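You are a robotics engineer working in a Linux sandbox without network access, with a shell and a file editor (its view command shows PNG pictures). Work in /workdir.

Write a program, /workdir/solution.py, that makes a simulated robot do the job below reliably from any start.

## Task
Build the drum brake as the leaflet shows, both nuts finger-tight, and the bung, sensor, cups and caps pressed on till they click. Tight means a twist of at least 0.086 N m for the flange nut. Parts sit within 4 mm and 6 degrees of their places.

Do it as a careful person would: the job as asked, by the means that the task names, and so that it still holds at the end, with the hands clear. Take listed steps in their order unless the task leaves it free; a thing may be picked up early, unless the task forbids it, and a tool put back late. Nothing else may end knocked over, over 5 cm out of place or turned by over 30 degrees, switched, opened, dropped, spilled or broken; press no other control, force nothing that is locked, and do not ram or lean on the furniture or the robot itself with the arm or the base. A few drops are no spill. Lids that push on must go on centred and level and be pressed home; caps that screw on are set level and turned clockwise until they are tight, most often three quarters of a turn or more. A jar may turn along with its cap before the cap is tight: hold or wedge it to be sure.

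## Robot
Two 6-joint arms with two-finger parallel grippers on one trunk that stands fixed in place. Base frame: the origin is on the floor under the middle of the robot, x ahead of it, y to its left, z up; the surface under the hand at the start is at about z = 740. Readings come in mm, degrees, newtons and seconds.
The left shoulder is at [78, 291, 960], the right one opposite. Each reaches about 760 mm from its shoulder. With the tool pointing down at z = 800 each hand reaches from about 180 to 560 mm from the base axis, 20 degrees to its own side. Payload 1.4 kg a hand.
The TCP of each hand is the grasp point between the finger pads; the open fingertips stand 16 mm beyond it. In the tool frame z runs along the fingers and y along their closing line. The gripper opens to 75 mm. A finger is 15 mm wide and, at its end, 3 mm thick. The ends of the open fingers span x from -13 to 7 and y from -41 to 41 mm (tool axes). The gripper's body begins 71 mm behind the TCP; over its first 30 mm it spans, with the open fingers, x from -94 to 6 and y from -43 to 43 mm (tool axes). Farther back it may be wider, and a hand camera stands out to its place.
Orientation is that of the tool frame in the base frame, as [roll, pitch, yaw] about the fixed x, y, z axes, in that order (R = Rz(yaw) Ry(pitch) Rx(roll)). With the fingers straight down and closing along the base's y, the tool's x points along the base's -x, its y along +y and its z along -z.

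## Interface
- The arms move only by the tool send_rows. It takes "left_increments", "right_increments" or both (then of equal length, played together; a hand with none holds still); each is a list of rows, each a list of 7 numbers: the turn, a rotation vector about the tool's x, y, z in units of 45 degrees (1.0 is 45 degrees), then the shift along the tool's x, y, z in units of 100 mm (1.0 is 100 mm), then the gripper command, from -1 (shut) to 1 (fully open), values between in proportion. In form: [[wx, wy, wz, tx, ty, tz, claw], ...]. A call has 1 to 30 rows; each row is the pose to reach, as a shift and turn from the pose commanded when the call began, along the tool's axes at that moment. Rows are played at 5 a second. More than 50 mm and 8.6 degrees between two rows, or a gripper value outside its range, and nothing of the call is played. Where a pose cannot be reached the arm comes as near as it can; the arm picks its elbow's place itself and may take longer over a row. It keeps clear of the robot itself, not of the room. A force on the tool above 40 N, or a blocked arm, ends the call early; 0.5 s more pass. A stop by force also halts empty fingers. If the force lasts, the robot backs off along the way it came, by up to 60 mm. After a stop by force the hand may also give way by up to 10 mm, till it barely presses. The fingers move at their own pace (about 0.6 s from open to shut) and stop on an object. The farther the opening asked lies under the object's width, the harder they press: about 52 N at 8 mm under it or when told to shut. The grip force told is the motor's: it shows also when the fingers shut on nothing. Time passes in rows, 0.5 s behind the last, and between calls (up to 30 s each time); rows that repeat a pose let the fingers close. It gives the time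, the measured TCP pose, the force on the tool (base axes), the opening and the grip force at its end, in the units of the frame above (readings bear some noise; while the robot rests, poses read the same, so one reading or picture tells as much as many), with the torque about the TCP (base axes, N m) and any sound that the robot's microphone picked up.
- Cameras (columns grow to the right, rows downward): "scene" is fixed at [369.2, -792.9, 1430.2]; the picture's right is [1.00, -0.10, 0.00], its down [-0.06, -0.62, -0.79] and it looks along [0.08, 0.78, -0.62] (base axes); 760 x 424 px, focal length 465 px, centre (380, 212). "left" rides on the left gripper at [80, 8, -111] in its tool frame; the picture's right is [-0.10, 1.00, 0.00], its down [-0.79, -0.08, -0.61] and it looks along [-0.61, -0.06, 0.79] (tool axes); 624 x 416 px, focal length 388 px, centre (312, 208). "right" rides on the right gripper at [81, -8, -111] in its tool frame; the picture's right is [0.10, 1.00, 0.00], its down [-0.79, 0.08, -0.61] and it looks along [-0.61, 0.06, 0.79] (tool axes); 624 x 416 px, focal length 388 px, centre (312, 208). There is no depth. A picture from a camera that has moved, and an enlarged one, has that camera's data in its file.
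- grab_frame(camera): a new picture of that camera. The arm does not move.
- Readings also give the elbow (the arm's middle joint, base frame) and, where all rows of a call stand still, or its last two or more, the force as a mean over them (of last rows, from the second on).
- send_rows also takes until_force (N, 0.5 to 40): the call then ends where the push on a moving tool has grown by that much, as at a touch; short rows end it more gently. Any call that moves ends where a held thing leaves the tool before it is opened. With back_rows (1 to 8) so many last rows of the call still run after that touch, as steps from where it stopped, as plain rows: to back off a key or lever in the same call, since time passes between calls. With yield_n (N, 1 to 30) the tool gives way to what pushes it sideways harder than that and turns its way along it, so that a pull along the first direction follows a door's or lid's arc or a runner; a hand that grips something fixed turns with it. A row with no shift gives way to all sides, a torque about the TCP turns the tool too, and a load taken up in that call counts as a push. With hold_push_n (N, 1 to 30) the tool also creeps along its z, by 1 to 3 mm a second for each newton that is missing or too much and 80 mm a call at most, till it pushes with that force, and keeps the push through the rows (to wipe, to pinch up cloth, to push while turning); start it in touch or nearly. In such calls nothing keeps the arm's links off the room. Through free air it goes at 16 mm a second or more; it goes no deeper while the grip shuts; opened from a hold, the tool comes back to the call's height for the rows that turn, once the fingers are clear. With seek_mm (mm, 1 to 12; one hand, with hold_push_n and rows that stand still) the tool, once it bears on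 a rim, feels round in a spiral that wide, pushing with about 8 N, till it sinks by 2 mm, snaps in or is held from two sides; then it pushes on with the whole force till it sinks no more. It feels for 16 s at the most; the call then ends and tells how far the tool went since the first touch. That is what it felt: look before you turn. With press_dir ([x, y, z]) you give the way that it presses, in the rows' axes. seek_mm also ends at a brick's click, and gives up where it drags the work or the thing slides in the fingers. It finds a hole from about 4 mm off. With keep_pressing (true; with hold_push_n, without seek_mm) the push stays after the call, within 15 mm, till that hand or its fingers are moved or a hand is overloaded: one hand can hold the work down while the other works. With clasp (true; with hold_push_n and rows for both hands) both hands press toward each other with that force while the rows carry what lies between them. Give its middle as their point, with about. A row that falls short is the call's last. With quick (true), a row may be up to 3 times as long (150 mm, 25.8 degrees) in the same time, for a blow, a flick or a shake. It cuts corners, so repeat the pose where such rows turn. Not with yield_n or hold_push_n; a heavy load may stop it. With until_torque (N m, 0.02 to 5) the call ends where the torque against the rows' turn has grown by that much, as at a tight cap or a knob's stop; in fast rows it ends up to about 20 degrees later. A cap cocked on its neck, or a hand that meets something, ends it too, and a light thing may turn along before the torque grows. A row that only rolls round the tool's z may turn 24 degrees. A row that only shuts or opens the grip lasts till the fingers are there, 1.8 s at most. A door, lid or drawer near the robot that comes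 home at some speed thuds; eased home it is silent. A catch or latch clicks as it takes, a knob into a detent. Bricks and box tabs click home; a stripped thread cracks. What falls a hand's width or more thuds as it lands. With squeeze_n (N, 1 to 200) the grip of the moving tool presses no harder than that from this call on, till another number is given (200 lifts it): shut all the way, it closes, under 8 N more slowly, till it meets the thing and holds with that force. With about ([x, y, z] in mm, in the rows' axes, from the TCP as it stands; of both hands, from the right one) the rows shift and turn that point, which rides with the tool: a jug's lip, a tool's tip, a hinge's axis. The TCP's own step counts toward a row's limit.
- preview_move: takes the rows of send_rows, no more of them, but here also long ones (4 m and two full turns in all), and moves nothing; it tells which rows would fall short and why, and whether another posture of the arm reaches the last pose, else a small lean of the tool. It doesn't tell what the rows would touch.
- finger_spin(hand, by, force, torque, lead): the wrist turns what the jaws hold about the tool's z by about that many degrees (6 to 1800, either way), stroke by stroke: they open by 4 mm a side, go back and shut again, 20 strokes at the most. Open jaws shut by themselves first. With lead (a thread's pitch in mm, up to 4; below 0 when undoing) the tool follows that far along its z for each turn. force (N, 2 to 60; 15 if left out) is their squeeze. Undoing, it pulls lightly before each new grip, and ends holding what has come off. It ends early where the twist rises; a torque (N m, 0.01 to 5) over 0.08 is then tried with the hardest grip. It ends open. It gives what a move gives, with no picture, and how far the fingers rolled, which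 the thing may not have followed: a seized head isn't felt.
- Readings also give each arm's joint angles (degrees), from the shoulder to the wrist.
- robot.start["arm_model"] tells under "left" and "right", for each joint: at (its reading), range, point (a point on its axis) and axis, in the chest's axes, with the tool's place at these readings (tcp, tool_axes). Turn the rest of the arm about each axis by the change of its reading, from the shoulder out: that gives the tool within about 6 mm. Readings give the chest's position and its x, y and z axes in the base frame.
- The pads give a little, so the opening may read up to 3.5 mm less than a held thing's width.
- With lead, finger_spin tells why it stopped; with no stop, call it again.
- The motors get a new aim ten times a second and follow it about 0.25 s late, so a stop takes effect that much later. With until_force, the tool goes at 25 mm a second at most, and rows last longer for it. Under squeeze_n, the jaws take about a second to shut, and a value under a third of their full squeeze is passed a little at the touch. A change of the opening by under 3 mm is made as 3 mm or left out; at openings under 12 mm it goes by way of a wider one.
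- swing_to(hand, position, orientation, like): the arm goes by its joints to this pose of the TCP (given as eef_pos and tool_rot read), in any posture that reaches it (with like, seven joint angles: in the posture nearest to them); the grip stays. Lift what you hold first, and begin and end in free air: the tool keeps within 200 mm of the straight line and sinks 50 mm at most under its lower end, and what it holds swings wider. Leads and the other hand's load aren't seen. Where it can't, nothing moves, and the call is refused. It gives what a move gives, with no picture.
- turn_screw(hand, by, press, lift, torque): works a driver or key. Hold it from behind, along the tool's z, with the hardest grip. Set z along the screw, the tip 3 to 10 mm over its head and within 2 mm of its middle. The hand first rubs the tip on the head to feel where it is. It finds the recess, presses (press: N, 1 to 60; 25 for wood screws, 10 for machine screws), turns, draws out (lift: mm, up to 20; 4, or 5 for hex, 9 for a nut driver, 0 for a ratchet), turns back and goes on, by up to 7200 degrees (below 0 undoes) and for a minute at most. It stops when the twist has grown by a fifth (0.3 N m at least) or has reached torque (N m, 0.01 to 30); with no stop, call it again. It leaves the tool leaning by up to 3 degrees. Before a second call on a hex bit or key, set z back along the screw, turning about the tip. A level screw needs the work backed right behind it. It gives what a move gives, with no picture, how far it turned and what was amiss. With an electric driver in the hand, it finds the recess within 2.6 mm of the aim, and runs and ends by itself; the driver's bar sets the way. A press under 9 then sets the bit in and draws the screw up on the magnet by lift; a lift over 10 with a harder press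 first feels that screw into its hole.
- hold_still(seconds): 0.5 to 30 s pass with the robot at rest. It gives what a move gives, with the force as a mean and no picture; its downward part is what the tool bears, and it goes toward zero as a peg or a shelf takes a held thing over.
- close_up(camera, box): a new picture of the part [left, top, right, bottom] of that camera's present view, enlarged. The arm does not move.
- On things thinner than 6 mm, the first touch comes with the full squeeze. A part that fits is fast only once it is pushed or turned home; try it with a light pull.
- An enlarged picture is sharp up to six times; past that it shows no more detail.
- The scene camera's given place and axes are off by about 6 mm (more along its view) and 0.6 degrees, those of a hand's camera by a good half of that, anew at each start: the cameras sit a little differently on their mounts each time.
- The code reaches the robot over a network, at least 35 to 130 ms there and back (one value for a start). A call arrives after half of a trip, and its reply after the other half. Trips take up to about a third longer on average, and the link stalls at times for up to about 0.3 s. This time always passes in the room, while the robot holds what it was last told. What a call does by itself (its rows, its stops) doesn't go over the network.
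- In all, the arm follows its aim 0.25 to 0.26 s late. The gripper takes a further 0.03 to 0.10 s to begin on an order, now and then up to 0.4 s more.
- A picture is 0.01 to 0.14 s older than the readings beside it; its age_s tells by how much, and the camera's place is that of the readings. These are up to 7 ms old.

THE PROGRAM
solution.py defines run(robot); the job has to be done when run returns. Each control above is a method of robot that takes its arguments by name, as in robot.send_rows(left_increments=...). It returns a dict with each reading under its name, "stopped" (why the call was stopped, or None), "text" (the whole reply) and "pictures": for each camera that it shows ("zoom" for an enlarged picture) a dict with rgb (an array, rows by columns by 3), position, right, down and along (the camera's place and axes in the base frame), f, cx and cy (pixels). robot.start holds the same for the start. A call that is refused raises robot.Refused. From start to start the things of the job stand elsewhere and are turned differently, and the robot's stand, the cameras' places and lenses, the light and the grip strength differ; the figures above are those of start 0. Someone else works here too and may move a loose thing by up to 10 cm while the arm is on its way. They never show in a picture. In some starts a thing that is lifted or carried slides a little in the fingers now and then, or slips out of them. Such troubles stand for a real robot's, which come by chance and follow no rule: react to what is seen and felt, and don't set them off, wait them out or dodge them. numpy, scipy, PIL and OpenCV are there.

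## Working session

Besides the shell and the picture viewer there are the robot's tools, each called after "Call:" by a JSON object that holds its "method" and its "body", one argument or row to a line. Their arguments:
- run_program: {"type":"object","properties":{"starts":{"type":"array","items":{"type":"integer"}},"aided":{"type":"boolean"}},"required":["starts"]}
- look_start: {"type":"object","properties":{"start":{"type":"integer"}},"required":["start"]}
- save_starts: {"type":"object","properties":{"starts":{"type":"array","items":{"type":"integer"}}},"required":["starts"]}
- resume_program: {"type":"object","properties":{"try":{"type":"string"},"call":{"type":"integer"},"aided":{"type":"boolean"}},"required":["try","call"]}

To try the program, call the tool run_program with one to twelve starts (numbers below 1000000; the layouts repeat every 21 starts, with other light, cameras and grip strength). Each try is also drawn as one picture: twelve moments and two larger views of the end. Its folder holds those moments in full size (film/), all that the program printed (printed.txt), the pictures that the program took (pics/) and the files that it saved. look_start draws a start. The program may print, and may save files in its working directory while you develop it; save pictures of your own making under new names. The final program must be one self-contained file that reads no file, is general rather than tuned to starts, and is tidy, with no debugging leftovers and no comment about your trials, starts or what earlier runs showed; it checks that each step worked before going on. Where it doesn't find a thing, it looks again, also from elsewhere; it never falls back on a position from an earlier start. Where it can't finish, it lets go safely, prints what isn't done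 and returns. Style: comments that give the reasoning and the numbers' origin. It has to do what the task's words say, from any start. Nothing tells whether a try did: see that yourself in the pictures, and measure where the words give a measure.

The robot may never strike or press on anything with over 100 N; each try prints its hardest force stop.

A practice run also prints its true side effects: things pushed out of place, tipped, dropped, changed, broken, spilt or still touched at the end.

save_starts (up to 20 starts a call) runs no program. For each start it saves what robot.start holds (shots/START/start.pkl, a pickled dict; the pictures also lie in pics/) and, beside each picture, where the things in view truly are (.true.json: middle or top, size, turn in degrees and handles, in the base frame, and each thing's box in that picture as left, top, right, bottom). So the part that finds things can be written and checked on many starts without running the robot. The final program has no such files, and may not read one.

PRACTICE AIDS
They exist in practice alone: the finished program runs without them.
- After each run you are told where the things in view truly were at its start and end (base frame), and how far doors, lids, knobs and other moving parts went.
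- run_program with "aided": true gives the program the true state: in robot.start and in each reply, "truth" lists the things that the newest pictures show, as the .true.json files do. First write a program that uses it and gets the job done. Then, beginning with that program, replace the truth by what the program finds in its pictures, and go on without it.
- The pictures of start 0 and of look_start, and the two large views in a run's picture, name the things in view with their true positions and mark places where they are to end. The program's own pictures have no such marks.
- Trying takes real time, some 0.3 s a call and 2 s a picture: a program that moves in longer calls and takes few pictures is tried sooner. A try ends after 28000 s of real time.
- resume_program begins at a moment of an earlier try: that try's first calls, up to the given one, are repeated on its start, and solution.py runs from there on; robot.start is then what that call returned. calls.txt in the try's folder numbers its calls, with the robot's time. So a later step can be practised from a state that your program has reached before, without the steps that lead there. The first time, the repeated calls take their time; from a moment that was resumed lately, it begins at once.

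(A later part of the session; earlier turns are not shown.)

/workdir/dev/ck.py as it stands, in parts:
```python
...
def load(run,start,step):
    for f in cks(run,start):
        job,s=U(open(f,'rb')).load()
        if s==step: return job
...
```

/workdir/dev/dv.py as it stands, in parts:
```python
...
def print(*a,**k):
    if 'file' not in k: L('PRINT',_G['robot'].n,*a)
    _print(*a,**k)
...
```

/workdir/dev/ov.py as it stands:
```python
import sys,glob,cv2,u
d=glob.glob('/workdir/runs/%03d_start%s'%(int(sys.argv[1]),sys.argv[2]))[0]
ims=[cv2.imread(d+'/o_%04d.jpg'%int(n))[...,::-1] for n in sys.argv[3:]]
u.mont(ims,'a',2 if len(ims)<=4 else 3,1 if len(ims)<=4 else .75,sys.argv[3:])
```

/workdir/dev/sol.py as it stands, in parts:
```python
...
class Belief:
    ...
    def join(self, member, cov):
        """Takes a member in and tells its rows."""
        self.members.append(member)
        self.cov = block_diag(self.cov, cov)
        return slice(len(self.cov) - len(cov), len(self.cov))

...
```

```bash
cd /workdir/dev; ls /workdir/runs/035_start16/ | grep o_05 | tr '\n' ' '; cat lg.py; cat dv.py; cat opt.py; cat rec.py
```

```text
o_0500.jpg o_0505.jpg o_0507.jpg o_0511.jpg o_0513.jpg o_0518.jpg o_0522.jpg o_0524.jpg o_0529.jpg o_0531.jpg o_0533.jpg o_0535.jpg o_0538.jpg o_0539.jpg o_0542.jpg o_0546.jpg o_0548.jpg o_0554.jpg o_0556.jpg o_0558.jpg o_0560.jpg o_0563.jpg o_0565.jpg o_0567.jpg o_0569.jpg o_0570.jpg o_0573.jpg o_0575.jpg o_0577.jpg o_0579.jpg o_0584.jpg o_0586.jpg o_0588.jpg o_0593.jpg o_0595.jpg o_0597.jpg """lg.py RUN START [from_step [to_step]] [-v]: condensed log"""
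import sys,glob,re
v='-v' in sys.argv; a=[x for x in sys.argv[1:] if x!='-v']
d=glob.glob('/workdir/runs/%03d_start%s'%(int(a[0]),a[1]))[0]
lo=int(a[2]) if len(a)>2 else -1; hi=int(a[3]) if len(a)>3 else (lo if len(a)>2 else 99); step=-1
for l in open(d+'/log.txt'):
    m=re.match(r'===== (\d+) ',l)
    if m: step=int(m[1])
    if not lo<=step<=hi: continue
    l=re.sub(r' +',' ',l.rstrip()).replace('[ ','[')
    l=re.sub(r'STOP stopped in (row \d+) \(\w+ hand\): (the force on the tool|the) ',r'STOP \1 ',l); l=re.sub(r'; the commanded pose.*?(?= \{|$)','',l)
    if v or re.search(r'=====|plan|PRINT|FOUND|CONFIRM|LOOKED|PUSH|DROP|TEXT|STOP|Error|OFF|wriggle',l): print(l[:260 if 'TEXT' in l else 170])
# ---- dev tail: logging, overlays, checkpoints
import os as _os, io as _io, sys as _sys
np.set_printoptions(suppress=True,precision=1,linewidth=220,floatmode='fixed')
_log=open('log.txt','w')
def L(*a): print(*a,file=_log,flush=True)
_KINDS={k.name:k for k in STEPS+[TRAY,PLATE,DISH]}
class _P(_pk.Pickler):
    def persistent_id(s,o):
        if isinstance(o,Kind): return 'K'+o.name
        if isinstance(o,Rec): return 'R'
        if isinstance(o,type) and globals().get(o.__name__) is o and o.__module__==__name__: return 'C'+o.__name__
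class _U(_pk.Unpickler):
    def persistent_load(s,i): return _G['robot'] if i=='R' else globals()[i[1:]] if i[0]=='C' else _KINDS[i[1:]]
_G={}
def ckpt(job,step):
    for a in job.scene.arms: a.lens.layers={}
    with open('ck_%03d.pkl'%_G['robot'].n,'wb') as f: _P(f).dump((job,step))
    L('#### ckpt call',_G['robot'].n,'step',step,'t',_G['robot'].t,'cpu %.0f'%_time.process_time(),'rss',_rss())
def _rss():
    import resource; return resource.getrusage(0).ru_maxrss//1000
def _wrap(cls,name,after=None,before=None):
    f=getattr(cls,name)
    def g(s,*a,**k):
        b=before(s,*a,**k) if before else None
        r=f(s,*a,**k)
        if after: after(s,r,b,*a,**k)
        return r
    setattr(cls,name,g)
def _meas(s,q,b,arm,pic,thing,*a,**k):
    d=to_twist(inv(b[0])@inv(arm.camera)@thing.place); d[:3]=thing.place[:3,:3]@d[:3]
    L('    see',thing.kind.name[:10],'q%.2f'%q,*(('moved',d) if np.abs(d).max()>.7 else ()))
    if not hasattr(pic,'img'): pic.img=(255*(pic.rgb/255.)**.7).astype(np.uint8); pic.num=_G['robot'].n
    if q:
        for x,y in np.round(Edges(pic,thing.kind.shape,inv(arm.camera)@thing.place,b[1],350).pixels).astype(int): pic.img[y,x]=(0,255,255) if thing.kind is PLATE else (255,0,255)
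    cv2.imwrite('o_%04d.jpg'%pic.num,pic.img[...,::-1],[1,92])
_wrap(Scene,'measure',_meas,lambda s,arm,pic,thing,*a,**k:(inv(arm.camera)@thing.place,s.around(arm,thing.middle,thing.kind.size,thing)))
def _sent(s,r,b,control,aim=None,**k):
    t=_G['robot'].last['text']
    extra=[l for l in t.split('\n') if not l.startswith(('left_','right_','left joints','right joints','chest','time_s','truth','stop')) and l.strip()]
    k={x:y for x,y in k.items() if x!='press_dir' and 'incre' not in x}
    _G['last']='f%s w%.1f'%(s.force,s.width)+(' STOP '+str(r)[:110] if r else '')+(' '+str(k) if k else '')+(' TEXT '+' | '.join(extra)[:400] if extra else '')
    if not _G.get('in'): L(_G['robot'].n,' send',s.side[0],s.tool[:3,3],'r%.0f tw%.2f'%(s.joints[5],s.twist),_G['last'])
_wrap(Arm,'act',_sent)
def _in(s,*a,**k): _G['in']=1; return s.tool
def _went(name):
    def after(s,r,b,goal,*a,**k):
        _G['in']=0; L(_G['robot'].n,'',name,s.side[0],'by',goal[:3,3]-b[:3,3],'miss',s.tool[:3,3]-goal[:3,3],'%.1f'%norm(to_twist(inv(goal)@s.tool)[3:]),_G['last'])
    return after
for _n in ('glide','travel','wriggle'): _wrap(Arm,_n,_went(_n),_in)
def _looked(s,r,b,arm,things,*a,**k):
    j=_G.get('job'); t=things[-1]
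    if j and _G.get('seat') and t.kind is _G['seat'][0] and s.plate in things:
        p=inv(j.seat_of(*_G['seat']))@t.place
        p=min((p@x for x in t.kind.turns(1)),key=lambda p:abs(heading(p))); L('      OFF',to_twist(p))
_wrap(Scene,'look',_looked)
_pm=plan_step
def plan_step(scene,thing,last):
    p=_pm(scene,thing,last); first=thing.pose
    L('plan',thing.kind.name,first[:3,3],'%.0f %.0f'%(heading(first),lean(first)),'NONE' if not p else '%s cost %.1f lean %.0f w%.0f in %.0f out %.0f'%(p.arm.side,p.cost,180-lean(p.grasp.tool),p.grasp.grip.width,norm(p.way_in),norm(p.way_out)),'' if not p else (stance_of(p.arm.side,first@p.first@p.grasp.tool)[3:],stance_of(p.arm.side,p.goal@p.last@p.grasp.tool)[3:]),p and p.openings,'RELAY %s'%p.goal[:2,3] if p and p.goal is not last else '')
    return p
_print=print
def print(*a,**k):
    if 'file' not in k: L('PRINT',_G['robot'].n,*a)
    _print(*a,**k)
def _took(s,t,b,one): L('FOUND',t.kind.name,t.middle,'%.0f %.0f'%(heading(t.pose),lean(t.pose)),'score %.2f'%one.score,'rough'*one.rough)
_wrap(Finder,'take',_took)
_wrap(Finder,'confirm',lambda s,r,b,t,m:L('CONFIRM',t.kind.name,r,t.middle,'%.0f %.0f'%(heading(t.pose),lean(t.pose))))
_wrap(Finder,'look_for',lambda s,r,b,k:L('LOOKED for',k.name,r,'calls',_G['robot'].n-b[0],'cpu %.0f'%(_time.process_time()-b[1])),lambda s,k:(_G['robot'].n,_time.process_time()))
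_wrap(Arm,'seek',lambda s,r,b:L('PRINT seek',_G['last']))
_wrap(Job,'push_home',lambda s,r,b,t:L('PUSH_HOME',r))
_ALL=[(k,s) for k in STEPS for s in k.seats]
class _Done(BaseException): pass
def _fitting(job,kind,seat):
    i=_ALL.index((kind,seat)); ckpt(job,i); _G['job']=job; _G['seat']=kind,seat; _G['step']=i
    if i>=LAST: raise _Done
    L('=====',i,kind.name)
def _fitted(job,ok,b,kind,seat):
    L('=====',ok,[to_twist(inv(job.scene.plate.pose@shift(*x.seat))@x.pose) for x in job.scene.things if x.seat==seat and x.kind is kind])
_wrap(Job,'fit',_fitted,_fitting)
_run=run
def run(robot):
    global Job
    robot=_G['robot']=Rec(robot)
    if RESUME:
        job,first=_U(open(RESUME,'rb')).load(); robot.n=int(RESUME.split('_')[-1][:-4])
        Finder.find_plate=Finder.survey=lambda s:None
        Job.__new__=lambda *a:job; Job.__init__=lambda *a:None
    try: _run(robot)
    except _Done: pass
    except Exception:
        import traceback; L(traceback.format_exc()); print(traceback.format_exc()[-700:])
    L('#### end call',robot.n,'t',robot.t,'cpu %.0f'%_time.process_time(),'rss',_rss())
LAST=20; RESUME=''
import pickle as _pk, time as _time
class Rec:
    """dev only: records every reply"""
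    def __init__(s,robot):
        s.robot=robot; s.start=robot.start; s.Refused=robot.Refused; s.n=0; s.t=0; s.f=open('rec.pkl','wb'); s.put('start',{},robot.start)
    def put(s,name,kw,r):
        r=dict(r)
        if r.get('pictures'): r['pictures']={k:dict(p,rgb=cv2.imencode('.png',p['rgb'])[1].tobytes()) for k,p in r['pictures'].items()}
        _pk.dump((name,kw,r),s.f); s.f.flush()
    def __getattr__(s,name):
        def call(**kw):
            r=getattr(s.robot,name)(**kw); s.n+=1; s.last=r; s.t=r.get("time_s",s.t); s.put(name,kw,r); return r
        return call
```

```bash
cd /workdir/dev; python3 ov.py 35 16 560 563 565 567 570 577
```

```text
(no output)
```

View /workdir/v/a.png

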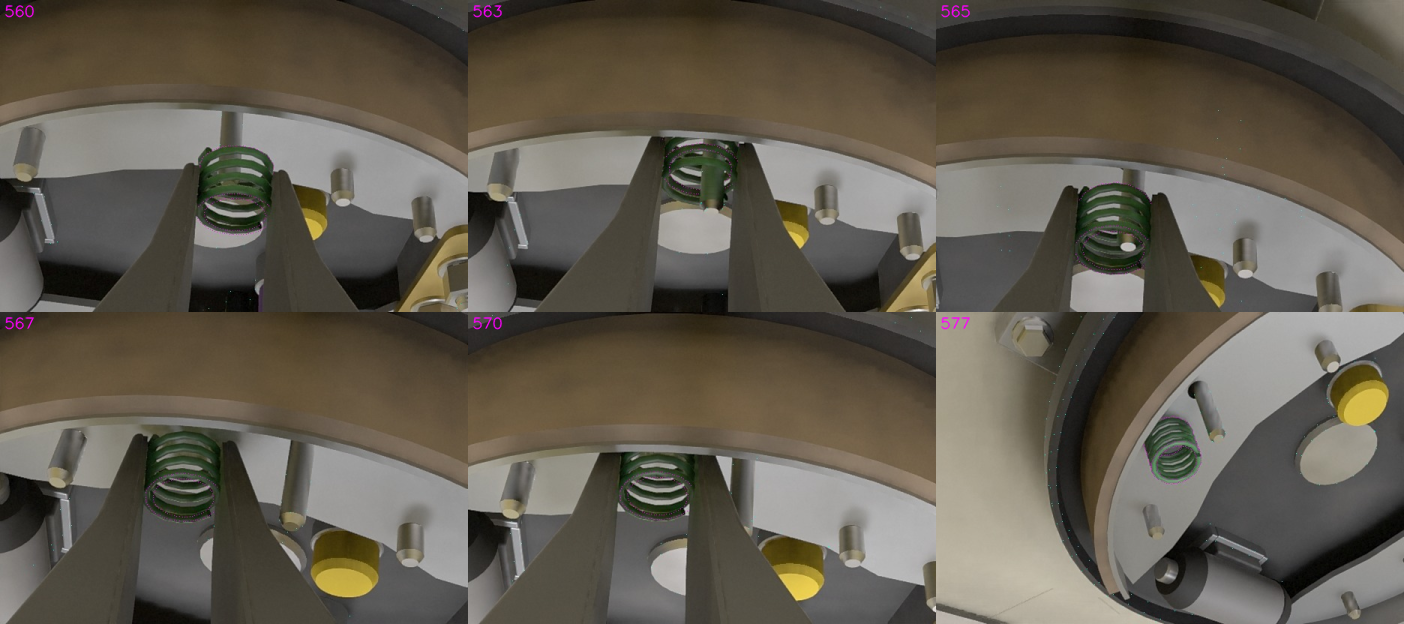

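```bash
cd /workdir/dev; cat > rr.py <<'E'
"""rr.py RUN START n1 n2: raw calls"""
import sys,pickle,glob,numpy as np
np.set_printoptions(suppress=True,precision=2,linewidth=200)
d='/workdir/runs/%03d_start%s'%(int(sys.argv[1]),sys.argv[2])
f=open(d+'/rec.pkl','rb'); i=0; a,b=int(sys.argv[3]),int(sys.argv[4])
while i<=b:
    n,kw,r=pickle.load(f)
    if i>=a and n not in('close_up','grab_frame'):
        print('---',i,n,{k:v for k,v in kw.items() if 'incre' not in k})
        for k,v in kw.items():
            if 'incre' in k: s=k[:-11]; print(np.array(v)*[45,45,45,100,100,100,1])
        print('\n'.join(l for l in r['text'].split('\n') if l.startswith(s) or not l.startswith(('left','right','chest'))))
    i+=1
E
python3 rr.py 35 16 562 564
```

```text
--- 562 send_rows {}
[[-0.14 -0.08 -0.52  0.8   1.16  1.   -1.  ]
 [ 0.05 -0.05 -0.14  2.64  1.11  1.61 -1.  ]
 [ 0.28 -0.    0.37  2.32  0.28  3.31 -1.  ]
 [ 0.11 -0.03  0.01  2.78  1.51  4.46 -1.  ]
 [ 0.01 -0.05 -0.21  3.33  1.05  4.24 -1.  ]
 [ 0.07 -0.04 -0.07  3.08  1.07  4.35 -1.  ]
 [ 0.07 -0.04 -0.07  3.08  1.07  4.35 -1.  ]]
time_s: 978.8
right_eef_pos: [540.2, -34.0, 820.7]
right_tool_rot: [-175.1, 24.9, -87.5]
right_force: [-1.2, -0.1, 0.5]
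right_ft_torque: [-0.01, 0.0, -0.04]
right_width: 15.5
right_grasp_force: 56.0
right_joint angles: [26.7, 61.8, 0.0, 47.4, 55.4, 69.6, -61.9]
right_elbow: [286.0, -186.0, 1085.0]
right joints allow a turn about the tool's z of: [40.0, -50.0]
--- 564 send_rows {}
[[-2.6   6.69 -0.75 -7.45  3.72  4.21 -1.  ]
 [-2.44  6.72 -0.36 -5.79  3.57  4.49 -1.  ]
 [-2.23  6.75  0.16 -6.29  2.63  5.84 -1.  ]
 [-2.38  6.73 -0.21 -5.98  3.89  6.63 -1.  ]
 [-2.47  6.71 -0.44 -5.43  3.47  6.41 -1.  ]
 [-2.41  6.72 -0.29 -5.68  3.46  6.52 -1.  ]
 [-2.41  6.72 -0.29 -5.68  3.46  6.52 -1.  ]]
time_s: 982.7
right_eef_pos: [558.4, -17.4, 840.5]
right_tool_rot: [-170.4, 21.2, -85.3]
right_force: [-4.8, -3.1, -1.5]
right_ft_torque: [-0.05, 0.06, -0.02]
right_width: 15.5
right_grasp_force: 55.9
right_joint angles: [29.0, 68.7, 0.0, 29.7, 63.6, 75.1, -61.5]
right_elbow: [293.1, -171.0, 1055.8]
right joints allow a turn about the tool's z of: [10.0, -50.0]
stops so far: 1, the hardest at 50 N
stopped in row 7 (right hand): the force on the tool passed its limit at 50 N (the readings are from after the stop); the commanded pose is now the measured one
```

```bash
cd /workdir/dev; for s in 1 2 3 13 14 18 19; do echo "## $s"; grep -n -E "PRINT|STOP|PUSH_HOME|CONFIRM|LOOKED|#### end" /workdir/runs/035_start$s/log.txt | sed -E 's/ +/ /g' | cut -c1-170; done
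```

```text
## 1
462:322 send l [454.3 60.5 810.1] r-95 tw-0.05 f[-2.6 2.7 0.1] w11.9 STOP stopped in row 26 (left hand): the torque grew by the amount asked; the commanded pose is now th
578:406 send l [455.6 30.9 810.3] r-95 tw-0.06 f[-3.8 3.2 -0.2] w12.2 STOP stopped in row 26 (left hand): the torque grew by the amount asked; the commanded pose is now t
608:428 glide r by [ 0.1 0.5 -16.0] miss [-1.0 -0.7 12.4] 0.1 f[-0.3 -0.4 1.6] w15.5 STOP stopped in row 3 (right hand): the force on the tool changed by as much as was a
716:499 glide r by [ 0.2 0.6 -16.0] miss [-0.0 0.4 13.5] 0.1 f[3.0 2.5 2.2] w20.9 STOP stopped in row 4 (right hand): the force on the tool changed by as much as was aske
815:570 glide l by [ 0.3 -0.3 -15.7] miss [ 1.4 -1.8 11.4] 0.7 f[ 1.1 -1.1 0.2] w4.7 STOP stopped in row 3 (left hand): the force on the tool changed by as much as was as
890:616 glide l by [ 0.4 -0.1 -15.2] miss [ 2.1 -5.0 11.5] 1.4 f[ 0.5 -1.5 0.4] w4.7 STOP stopped in row 4 (left hand): the force on the tool changed by as much as was as
1034:695 glide r by [ -0.5 0.9 -16.1] miss [ 2.3 -3.0 12.1] 1.5 f[ 1.0 2.2 -1.5] w62.6 STOP stopped in row 4 (right hand): the force on the tool changed by as much as was
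1103:738 glide r by [ 0.8 -0.3 -15.8] miss [ 3.5 2.3 12.3] 1.3 f[-1.1 0.4 -1.0] w44.6 STOP stopped in row 4 (right hand): the force on the tool changed by as much as was 
1175:782 glide r by [ -0.0 -0.2 -16.4] miss [-0.5 -0.2 13.0] 0.1 f[-1.3 0.6 0.8] w13.0 STOP stopped in row 4 (right hand): the force on the tool changed by as much as was
1235:821 glide r by [ -0.7 -0.1 -16.4] miss [ 0.7 0.6 12.1] 0.1 f[ 0.5 -0.1 1.6] w13.0 STOP stopped in row 4 (right hand): the force on the tool changed by as much as was
1279:PRINT 849 The brake is built.
1280:#### end call 849 t 1512.0 cpu 210 rss 283
## 2
86:69 glide l by [ 0.5 -2.7 -15.7] miss [ 2.1 -2.1 11.6] 1.2 f[ 1.6 -2.0 0.5] w17.3 STOP stopped in row 4 (left hand): the force on the tool changed by as much as was ask
518:346 send l [449.8 59.1 811.8] r-94 tw-0.11 f[-4.0 3.1 -2.0] w12.1 STOP stopped in row 26 (left hand): the torque grew by the amount asked; the commanded pose is now t
632:430 send l [450.3 28.7 812.5] r-94 tw-0.02 f[-2.2 2.6 -2.2] w12.1 STOP stopped in row 27 (left hand): the torque grew by the amount asked; the commanded pose is now t
742:499 glide r by [ 0.7 0.2 -16.7] miss [-0.9 -0.4 12.7] 0.1 f[-1.4 0.3 -0.4] w20.9 STOP stopped in row 4 (right hand): the force on the tool changed by as much as was a
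841:568 glide l by [ 0.8 0.6 -18.0] miss [-0.2 -3.6 11.8] 0.9 f[ 1.3 -0.3 0.1] w4.1 STOP stopped in row 4 (left hand): the force on the tool changed by as much as was ask
907:610 glide l by [ 1.9 -0.1 -16.5] miss [ 0.3 -2.8 10.9] 1.0 f[ 0.8 0.0 -2.6] w4.3 STOP stopped in row 5 (left hand): the force on the tool changed by as much as was as
993:PRINT 656 handbrake lever: it doesn't go onto its seat
999:660 glide r by [ -0.6 1.1 -15.8] miss [ 1.3 1.1 14.3] 0.6 f[1.9 2.9 1.5] w4.7 STOP stopped in row 3 (right hand): the force on the tool changed by as much as was aske
1119:731 glide r by [ -0.1 0.9 -14.7] miss [ 5.6 7.5 13.5] 2.6 f[ 1.3 2.1 -0.5] w10.6 STOP stopped in row 5 (right hand): the force on the tool changed by as much as was 
1315:PRINT 834 The brake is built.
1316:#### end call 834 t 1450.7 cpu 209 rss 284
## 3
271:PRINT 206 trailing shoe: it has slipped out of the fingers
283:CONFIRM trailing shoe True [ 492.6 -108.6 756.9] 11 0
284:LOOKED for trailing shoe True calls 7 cpu 76
471:338 send l [449.9 66.8 811.8] r-90 tw-0.04 f[-2.6 2.8 -0.3] w11.9 STOP stopped in row 26 (left hand): the torque grew by the amount asked; the commanded pose is now t
500:359 glide l by [ 0.9 -0.3 -15.6] miss [ 1.4 -4.2 11.7] 1.2 f[-0.1 -0.2 0.7] w11.9 STOP stopped in row 4 (left hand): the force on the tool changed by as much as was a
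557:399 send l [456.1 47.7 815.8] r0 tw0.01 f[-0.2 0.9 -0.8] w0.0 STOP stopped in row 7 (left hand): the torque grew by the amount asked; the commanded pose is now the me
617:449 send l [451.2 37.4 811.2] r-91 tw-0.09 f[-1.8 3.4 -0.2] w11.9 STOP stopped in row 26 (left hand): the torque grew by the amount asked; the commanded pose is now t
646:470 glide r by [ 0.5 -0.2 -16.0] miss [-0.9 -0.2 12.7] 0.1 f[1.6 2.7 2.7] w15.4 STOP stopped in row 4 (right hand): the force on the tool changed by as much as was as
755:539 glide r by [ -0.4 1.1 -15.2] miss [-0.0 -0.8 12.5] 0.1 f[-1.9 -1.2 0.1] w20.8 STOP stopped in row 3 (right hand): the force on the tool changed by as much as was 
962:CONFIRM handbrake lever False [531.8 2.1 793.8] 2 1
963:PRINT 658 handbrake lever: it didn't stay on its seat
977:CONFIRM handbrake lever True [531.6 2.1 794.1] 2 1
978:LOOKED for handbrake lever True calls 10 cpu 39
1059:710 glide r by [ -0.2 0.9 -15.7] miss [ 3.7 -0.3 11.7] 1.6 f[ 0.7 0.4 -0.2] w62.6 STOP stopped in row 4 (right hand): the force on the tool changed by as much as was
1128:753 glide r by [ 0.6 -0.3 -16.4] miss [ 4.1 5.2 13.2] 1.6 f[-0.2 -1.0 -0.9] w10.8 STOP stopped in row 4 (right hand): the force on the tool changed by as much as was
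1238:817 glide r by [ 1.1 1.2 -15.0] miss [-0.7 -0.3 11.2] 0.1 f[-0.1 -0.2 0.9] w12.7 STOP stopped in row 4 (right hand): the force on the tool changed by as much as was 
1283:PRINT 846 The brake is built.
1284:#### end call 846 t 1673.0 cpu 403 rss 285
## 13
440:292 send l [450.5 58.0 812.5] r-92 tw-0.05 f[-2.6 2.9 0.4] w12.1 STOP stopped in row 26 (left hand): the torque grew by the amount asked; the commanded pose is now th
558:378 send l [450.3 27.4 812.7] r-94 tw-0.06 f[-3.7 2.1 -0.9] w11.9 STOP stopped in row 26 (left hand): the torque grew by the amount asked; the commanded pose is now t
587:399 glide r by [ -0.5 -0.1 -15.9] miss [ 0.2 -0.0 13.2] 0.1 f[-1.4 -1.3 0.3] w15.7 STOP stopped in row 3 (right hand): the force on the tool changed by as much as was
685:463 glide r by [ 0.3 0.4 -16.6] miss [-0.3 -0.0 12.8] 0.1 f[-0.1 -0.1 1.1] w20.9 STOP stopped in row 4 (right hand): the force on the tool changed by as much as was a
791:535 glide l by [ -0.7 -0.5 -15.7] miss [ 1.7 -3.0 12.3] 1.2 f[ 1.0 -0.5 0.2] w4.7 STOP stopped in row 3 (left hand): the force on the tool changed by as much as was a
854:575 glide l by [ 0.5 -0.8 -16.0] miss [ 1.8 -5.6 12.4] 1.7 f[ 1.5 -1.6 0.3] w4.7 STOP stopped in row 4 (left hand): the force on the tool changed by as much as was as
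972:644 glide r by [ -1.4 -0.4 -15.8] miss [ 0.4 0.3 15.2] 0.2 f[-2.8 -3.1 0.4] w62.6 STOP stopped in row 3 (right hand): the force on the tool changed by as much as was 
1175:PRINT 749 The brake is built.
1176:#### end call 749 t 1393.8 cpu 204 rss 282
## 14
374:244 wriggle l by [ 1.2 0.4 -8.7] miss [ 0.9 -1.8 3.2] 0.6 f[-2.9 2.1 2.6] w12.0 STOP stopped in row 7 (left hand): the force on the tool passed its limit at 40 N (the
454:304 send l [467.5 55.4 811.5] r-96 tw-0.04 f[-2.4 2.3 -0.2] w12.0 STOP stopped in row 26 (left hand): the torque grew by the amount asked; the commanded pose is now t
482:324 glide l by [ -0.0 0.4 -14.9] miss [ 2.4 -3.1 12.5] 0.9 f[-0.4 0.7 -1.0] w12.0 STOP stopped in row 3 (left hand): the force on the tool changed by as much as was a
689:504 send l [468.9 25.7 809.7] r-96 tw-0.10 f[-2.9 2.5 0.6] w12.2 STOP stopped in row 6 (left hand): the torque grew by the amount asked; the commanded pose is now the
719:526 glide r by [ -0.4 1.3 -15.3] miss [ 0.5 -0.8 12.4] 0.1 f[1.8 1.5 2.6] w15.5 STOP stopped in row 3 (right hand): the force on the tool changed by as much as was as
816:588 glide r by [ 0.8 0.0 -15.8] miss [-1.0 0.2 12.5] 0.2 f[ 0.5 -0.2 1.3] w20.8 STOP stopped in row 4 (right hand): the force on the tool changed by as much as was as
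1043:PRINT 716 strut: it isn't where it was seen
1053:CONFIRM tray True [536.4 403.0 746.6] 12 0
1063:CONFIRM strut True [508.7 395.9 761.2] 12 0
1064:LOOKED for strut True calls 10 cpu 2
1130:765 glide r by [ 0.6 -0.1 -16.6] miss [ 3.1 4.2 11.1] 1.6 f[ 1.2 -1.1 0.5] w62.8 STOP stopped in row 4 (right hand): the force on the tool changed by as much as was 
1344:PRINT 879 The brake is built.
1345:#### end call 879 t 1493.8 cpu 205 rss 282
## 18
451:326 send l [448.9 59.6 811.6] r-89 tw-0.06 f[-1.5 1.5 -0.3] w12.0 STOP stopped in row 26 (left hand): the torque grew by the amount asked; the commanded pose is now t
466:PRINT 335 flange nut: it isn't where it was seen
478:CONFIRM flange nut True [326.5 15.4 746.0] 36 0
479:LOOKED for flange nut True calls 8 cpu 3
582:420 send l [449.5 29.3 813.1] r-90 tw-0.04 f[-1.7 2.8 -0.2] w12.0 STOP stopped in row 27 (left hand): the torque grew by the amount asked; the commanded pose is now t
611:441 glide r by [ 0.0 1.0 -16.2] miss [ 0.5 -0.5 14.4] 0.1 f[ 0.8 -0.1 1.1] w15.5 STOP stopped in row 3 (right hand): the force on the tool changed by as much as was a
627:PRINT 455 hold-down spring: the fingers didn't get hold of it
639:CONFIRM hold-down spring True [373.4 88.1 746.3] -0 0
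640:LOOKED for hold-down spring True calls 9 cpu 5
742:527 glide r by [ 0.0 0.3 -16.4] miss [-0.0 -0.2 13.3] 0.1 f[-0.6 -0.2 1.4] w21.0 STOP stopped in row 4 (right hand): the force on the tool changed by as much as was a
845:599 glide l by [ 0.4 -0.4 -15.6] miss [ 1.5 -1.7 11.6] 0.8 f[ 1.2 -1.1 -0.3] w4.8 STOP stopped in row 3 (left hand): the force on the tool changed by as much as was a
912:643 glide l by [ 0.1 -1.0 -15.2] miss [ 1.9 -3.9 12.6] 1.5 f[-0.5 -0.3 -0.5] w4.8 STOP stopped in row 4 (left hand): the force on the tool changed by as much as was a
925:PRINT 655 handbrake lever: it has slipped out of the fingers
937:CONFIRM handbrake lever True [ 365.8 -102.1 749.5] -8 1
938:LOOKED for handbrake lever True calls 7 cpu 14
1061:730 glide r by [ 0.6 -0.0 -15.3] miss [ 2.4 4.2 13.6] 1.2 f[0.9 1.3 0.9] w62.8 STOP stopped in row 4 (right hand): the force on the tool changed by as much as was as
1120:CONFIRM red spring True [577.0 41.9 793.7] -3 3
1313:PRINT 866 The brake is built.
1314:#### end call 866 t 1630.6 cpu 303 rss 284
## 19
438:290 send l [456.0 56.5 812.2] r-93 tw-0.02 f[-1.6 3.0 -0.3] w11.9 STOP stopped in row 26 (left hand): the torque grew by the amount asked; the commanded pose is now t
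647:469 send l [457.3 26.1 813.8] r-93 tw-0.02 f[-2.2 2.3 -1.5] w11.9 STOP stopped in row 10 (left hand): the torque grew by the amount asked; the commanded pose is now t
658:478 send l [456.0 26.1 812.1] r-49 tw-0.11 f[-2.7 3.3 -2.9] w11.9 STOP stopped in row 3 (left hand): the torque grew by the amount asked; the commanded pose is now th
685:496 glide r by [ 0.5 0.7 -15.7] miss [-0.8 -0.6 13.5] 0.1 f[-0.3 -0.7 1.2] w15.7 STOP stopped in row 3 (right hand): the force on the tool changed by as much as was a
798:568 glide r by [ 0.4 -0.3 -15.6] miss [-0.5 0.3 12.7] 0.0 f[-0.7 -0.2 0.3] w20.9 STOP stopped in row 3 (right hand): the force on the tool changed by as much as was a
1005:CONFIRM handbrake lever True [538.3 -11.6 794.6] 0 1
1097:735 glide r by [ -0.4 0.2 -14.8] miss [-0.2 0.4 12.8] 0.3 f[ 0.3 -0.8 0.5] w62.6 STOP stopped in row 4 (right hand): the force on the tool changed by as much as was 
1178:781 glide r by [ 0.1 -0.4 -16.2] miss [ 0.1 -0.2 13.0] 0.4 f[-1.6 -1.6 0.1] w11.0 STOP stopped in row 4 (right hand): the force on the tool changed by as much as was
1313:859 glide l by [ -0.2 -0.4 -15.8] miss [ 0.2 1.4 11.4] 0.4 f[ 0.9 -1.0 1.3] w12.8 STOP stopped in row 4 (left hand): the force on the tool changed by as much as was 
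1354:PRINT 883 The brake is built.
1355:#### end call 883 t 1553.9 cpu 220 rss 282
```

```bash
cd /workdir/dev; python3 lg.py 35 3 14 15 -v | cut -c1-150 | tail -95
```

```text
 see handbrake q0.71
 OFF [-0.8 0.8 0.4 0.1 0.7 -0.3]
652 send l [553.0 1.7 808.1] r-8 tw0.03 f[4.0 -2.1 2.9] w26.5
653 glide l by [0.0 0.0 45.0] miss [-0.3 0.1 2.9] 1.2 f[-2.7 2.6 -0.5] w26.5
 see backing pl q0.42 moved [-3.5 0.4 -1.2 0.2 0.6 -0.1]
 see handbrake q0.68 moved [9.4 -4.3 3.8 -0.8 -0.9 0.5]
 OFF [8.4 -3.8 3.7 -0.7 -0.2 0.2]
655 travel l by [-42.9 47.6 48.8] miss [-0.7 -1.1 0.6] 0.2 f[1.1 -0.7 0.3] w26.5
 see backing pl q0.41 moved [-22.1 10.6 -10.0 1.7 3.6 -0.1]
 see handbrake q0.08
 OFF [8.4 -3.8 3.7 -0.6 -0.2 0.2]
657 travel l by [-45.6 -47.4 -12.9] miss [-0.6 -0.7 6.1] 0.7 f[-2.6 3.1 -1.3] w26.5
 see backing pl q0.60 moved [1.0 2.3 6.4 0.0 -0.4 0.4]
 see handbrake q0.71 moved [-10.0 4.4 -3.2 -0.6 0.1 -0.1]
 OFF [-1.3 0.9 0.5 -1.2 -0.1 0.2]
CONFIRM handbrake lever False [531.8 2.1 793.8] 2 1
PRINT 658 handbrake lever: it didn't stay on its seat
659 travel l by [-9.6 47.2 -10.4] miss [-1.3 -2.5 -0.9] 0.3 f[2.0 -0.9 0.0] w26.5
 see backing pl q0.73 moved [-2.1 -1.0 0.9 -0.1 0.3 -0.0]
662 travel l by [-31.9 21.8 9.1] miss [-0.7 -2.0 2.7] 0.6 f[-3.7 2.1 -1.2] w26.5
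 see backing pl q0.73 moved [0.1 0.7 0.8 0.1 -0.1 -0.0]
FOUND handbrake lever [527.8 4.9 800.1] 1 3 score 0.51 rough
665 travel l by [62.5 -0.2 6.3] miss [-2.7 -1.1 -0.8] 0.7 f[2.1 -1.4 0.7] w26.5
 see backing pl q0.72 moved [-0.6 0.8 -0.9 0.1 0.1 -0.1]
 see handbrake q0.76 moved [3.6 -1.8 -5.0 0.7 -1.1 0.1]
 OFF [-2.2 1.9 1.6 -0.4 1.0 -0.9]
667 travel l by [-27.9 -54.9 -7.0] miss [-1.1 0.1 1.5] 0.3 f[-1.9 2.3 -0.2] w26.5
 see backing pl q0.64 moved [0.1 2.6 1.6 0.2 -0.1 0.3]
 see handbrake q0.71 moved [0.5 -0.9 -0.8 -0.2 -0.6 0.6]
 OFF [-1.6 1.0 0.6 -0.6 0.4 -0.3]
CONFIRM handbrake lever True [531.6 2.1 794.1] 2 1
LOOKED for handbrake lever True calls 10 cpu 39
===== True [array([-1.3, 1.5, 0.6, -0.6, 0.4, 0.6])]
#### ckpt call 668 step 15 t 1351.5 cpu 367 rss 285
===== 15 strut
plan strut [494.8 375.6 758.5] 3 0 left cost 2.0 lean 20 w8 in 0 out 0 (array([9.4, -17.6, -99.0]), array([18.0, -8.6, -62.1])) (28, 28)
669 travel l by [20.0 386.2 -73.3] miss [-2.8 -1.1 1.1] 0.4 f[0.0 -0.2 0.7] w26.5
 see strut q0.69 moved [-1.3 8.1 -4.2 0.4 0.7 0.7]
671 glide l by [7.1 2.9 -37.9] miss [-0.5 -1.5 -0.4] 0.5 f[0.0 0.1 1.7] w26.5
 see strut q0.74 moved [-0.6 -0.5 -2.1 0.0 0.3 0.0]
673 glide l by [0.1 1.0 -21.5] miss [0.6 0.0 0.7] 0.1 f[-0.1 -0.5 0.5] w26.5 {'until_force': 9.0}
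674 glide l by [-0.5 -0.0 -1.0] miss [-0.3 0.4 -0.0] 0.0 f[0.4 0.3 -0.2] w26.5
675 send l [495.2 386.1 775.8] r-95 tw0.02 f[-0.7 -0.1 0.2] w6.5
676 glide l by [0.0 0.0 40.0] miss [-1.2 -0.1 -4.4] 0.4 f[-0.6 0.0 -1.5] w6.5 {'until_force': 20.0}
 see strut q0.74 moved [0.5 0.5 -1.6 0.3 0.1 0.0]
678 travel l by [58.1 -328.3 25.0] miss [-2.1 -0.2 3.0] 0.4 f[0.1 0.4 0.4] w6.5
 see backing pl q0.60 moved [4.2 -0.4 3.9 -0.3 -0.8 0.0]
 see pawl q0.86
 see handbrake q0.77
 see strut q0.78
 OFF [-6.2 0.2 26.8 0.3 1.3 -0.3]
680 glide l by [5.7 -0.0 -10.9] miss [0.3 0.3 -1.2] 0.3 f[0.7 -1.0 -0.1] w6.5
 see backing pl q0.72 moved [-0.6 -1.8 0.8 -0.1 -0.0 -0.2]
 see pawl q0.78
 see handbrake q0.77
 see strut q0.75
 OFF [0.8 1.9 14.0 -0.0 -0.0 0.4]
682 wriggle l by [-0.8 -1.9 -7.0] miss [1.0 -0.1 2.9] 0.7 f[0.2 -0.7 3.7] w6.5
 see backing pl q0.73 moved [-0.6 -0.8 -0.6 -0.1 0.1 -0.1]
 see pawl q0.78
 see handbrake q0.76
 see strut q0.74
 OFF [1.5 0.8 10.5 -0.3 -0.3 0.8]
684 glide l by [-1.4 -0.8 15.5] miss [0.4 0.9 -3.2] 0.1 f[-2.7 0.5 -1.0] w6.5
685 glide l by [-0.4 -0.9 -6.8] miss [-0.8 0.9 1.4] 0.3 f[-0.3 -0.6 0.6] w6.5
 see backing pl q0.74
 see pawl q0.73
 see handbrake q0.77
 see strut q0.76
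 OFF [-1.0 0.6 16.8 0.1 0.2 -0.4]
687 wriggle l by [0.9 -0.6 -9.8] miss [-0.3 -0.2 -2.6] 0.4 f[1.4 -1.0 0.0] w6.5
 see backing pl q0.70
 see pawl q0.76
 see handbrake q0.76
 see strut q0.73
 OFF [-0.5 -0.1 3.7 0.0 0.4 -0.0]
689 glide l by [0.4 0.1 -1.7] miss [0.0 -0.1 -1.2] 0.3 f[4.0 -0.8 -0.2] w6.5 {'until_force': 12}
690 wriggle l by [-0.1 0.1 -2.8] miss [0.2 -0.5 1.4] 0.3 f[-2.9 1.6 0.0] w6.5
 see backing pl q0.74 moved [-0.2 -0.2 -1.1 -0.0 0.1 -0.0]
 see pawl q0.76
 see handbrake q0.76
 see strut q0.75
 OFF [0.4 -0.6 0.6 0.1 -0.4 -0.1]
 see backing pl q0.76
 see pawl q0.77
 see handbrake q0.76
 see strut q0.75
 OFF [0.5 -0.6 0.6 0.1 -0.4 -0.1]
693 send l [554.1 56.2 810.5] r-58 tw-0.01 f[1.0 -0.3 0.9] w27.5
694 glide l by [0.0 0.0 45.0] miss [-0.4 -0.3 -4.3] 0.2 f[0.1 0.1 -0.7] w27.5
 see backing pl q0.78 moved [-0.3 -1.1 0.0 -0.2 0.0 -0.1]
 see strut q0.70
 OFF [0.8 -0.9 0.2 0.1 -0.4 -0.2]
===== True [array([0.6, 0.4, 0.2, 0.1, -0.4, -0.9])]
#### ckpt call 695 step 16 t 1392.9 cpu 372 rss 285
```

```bash
cd /workdir/dev; ls /workdir/runs/035_start3/ | grep o_06[45] | tr '\n' ' '; python3 ov.py 35 3 651 654 656 658
```

```text
o_0640.jpg o_0642.jpg o_0645.jpg o_0647.jpg o_0650.jpg o_0651.jpg o_0654.jpg o_0656.jpg o_0658.jpg 
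```

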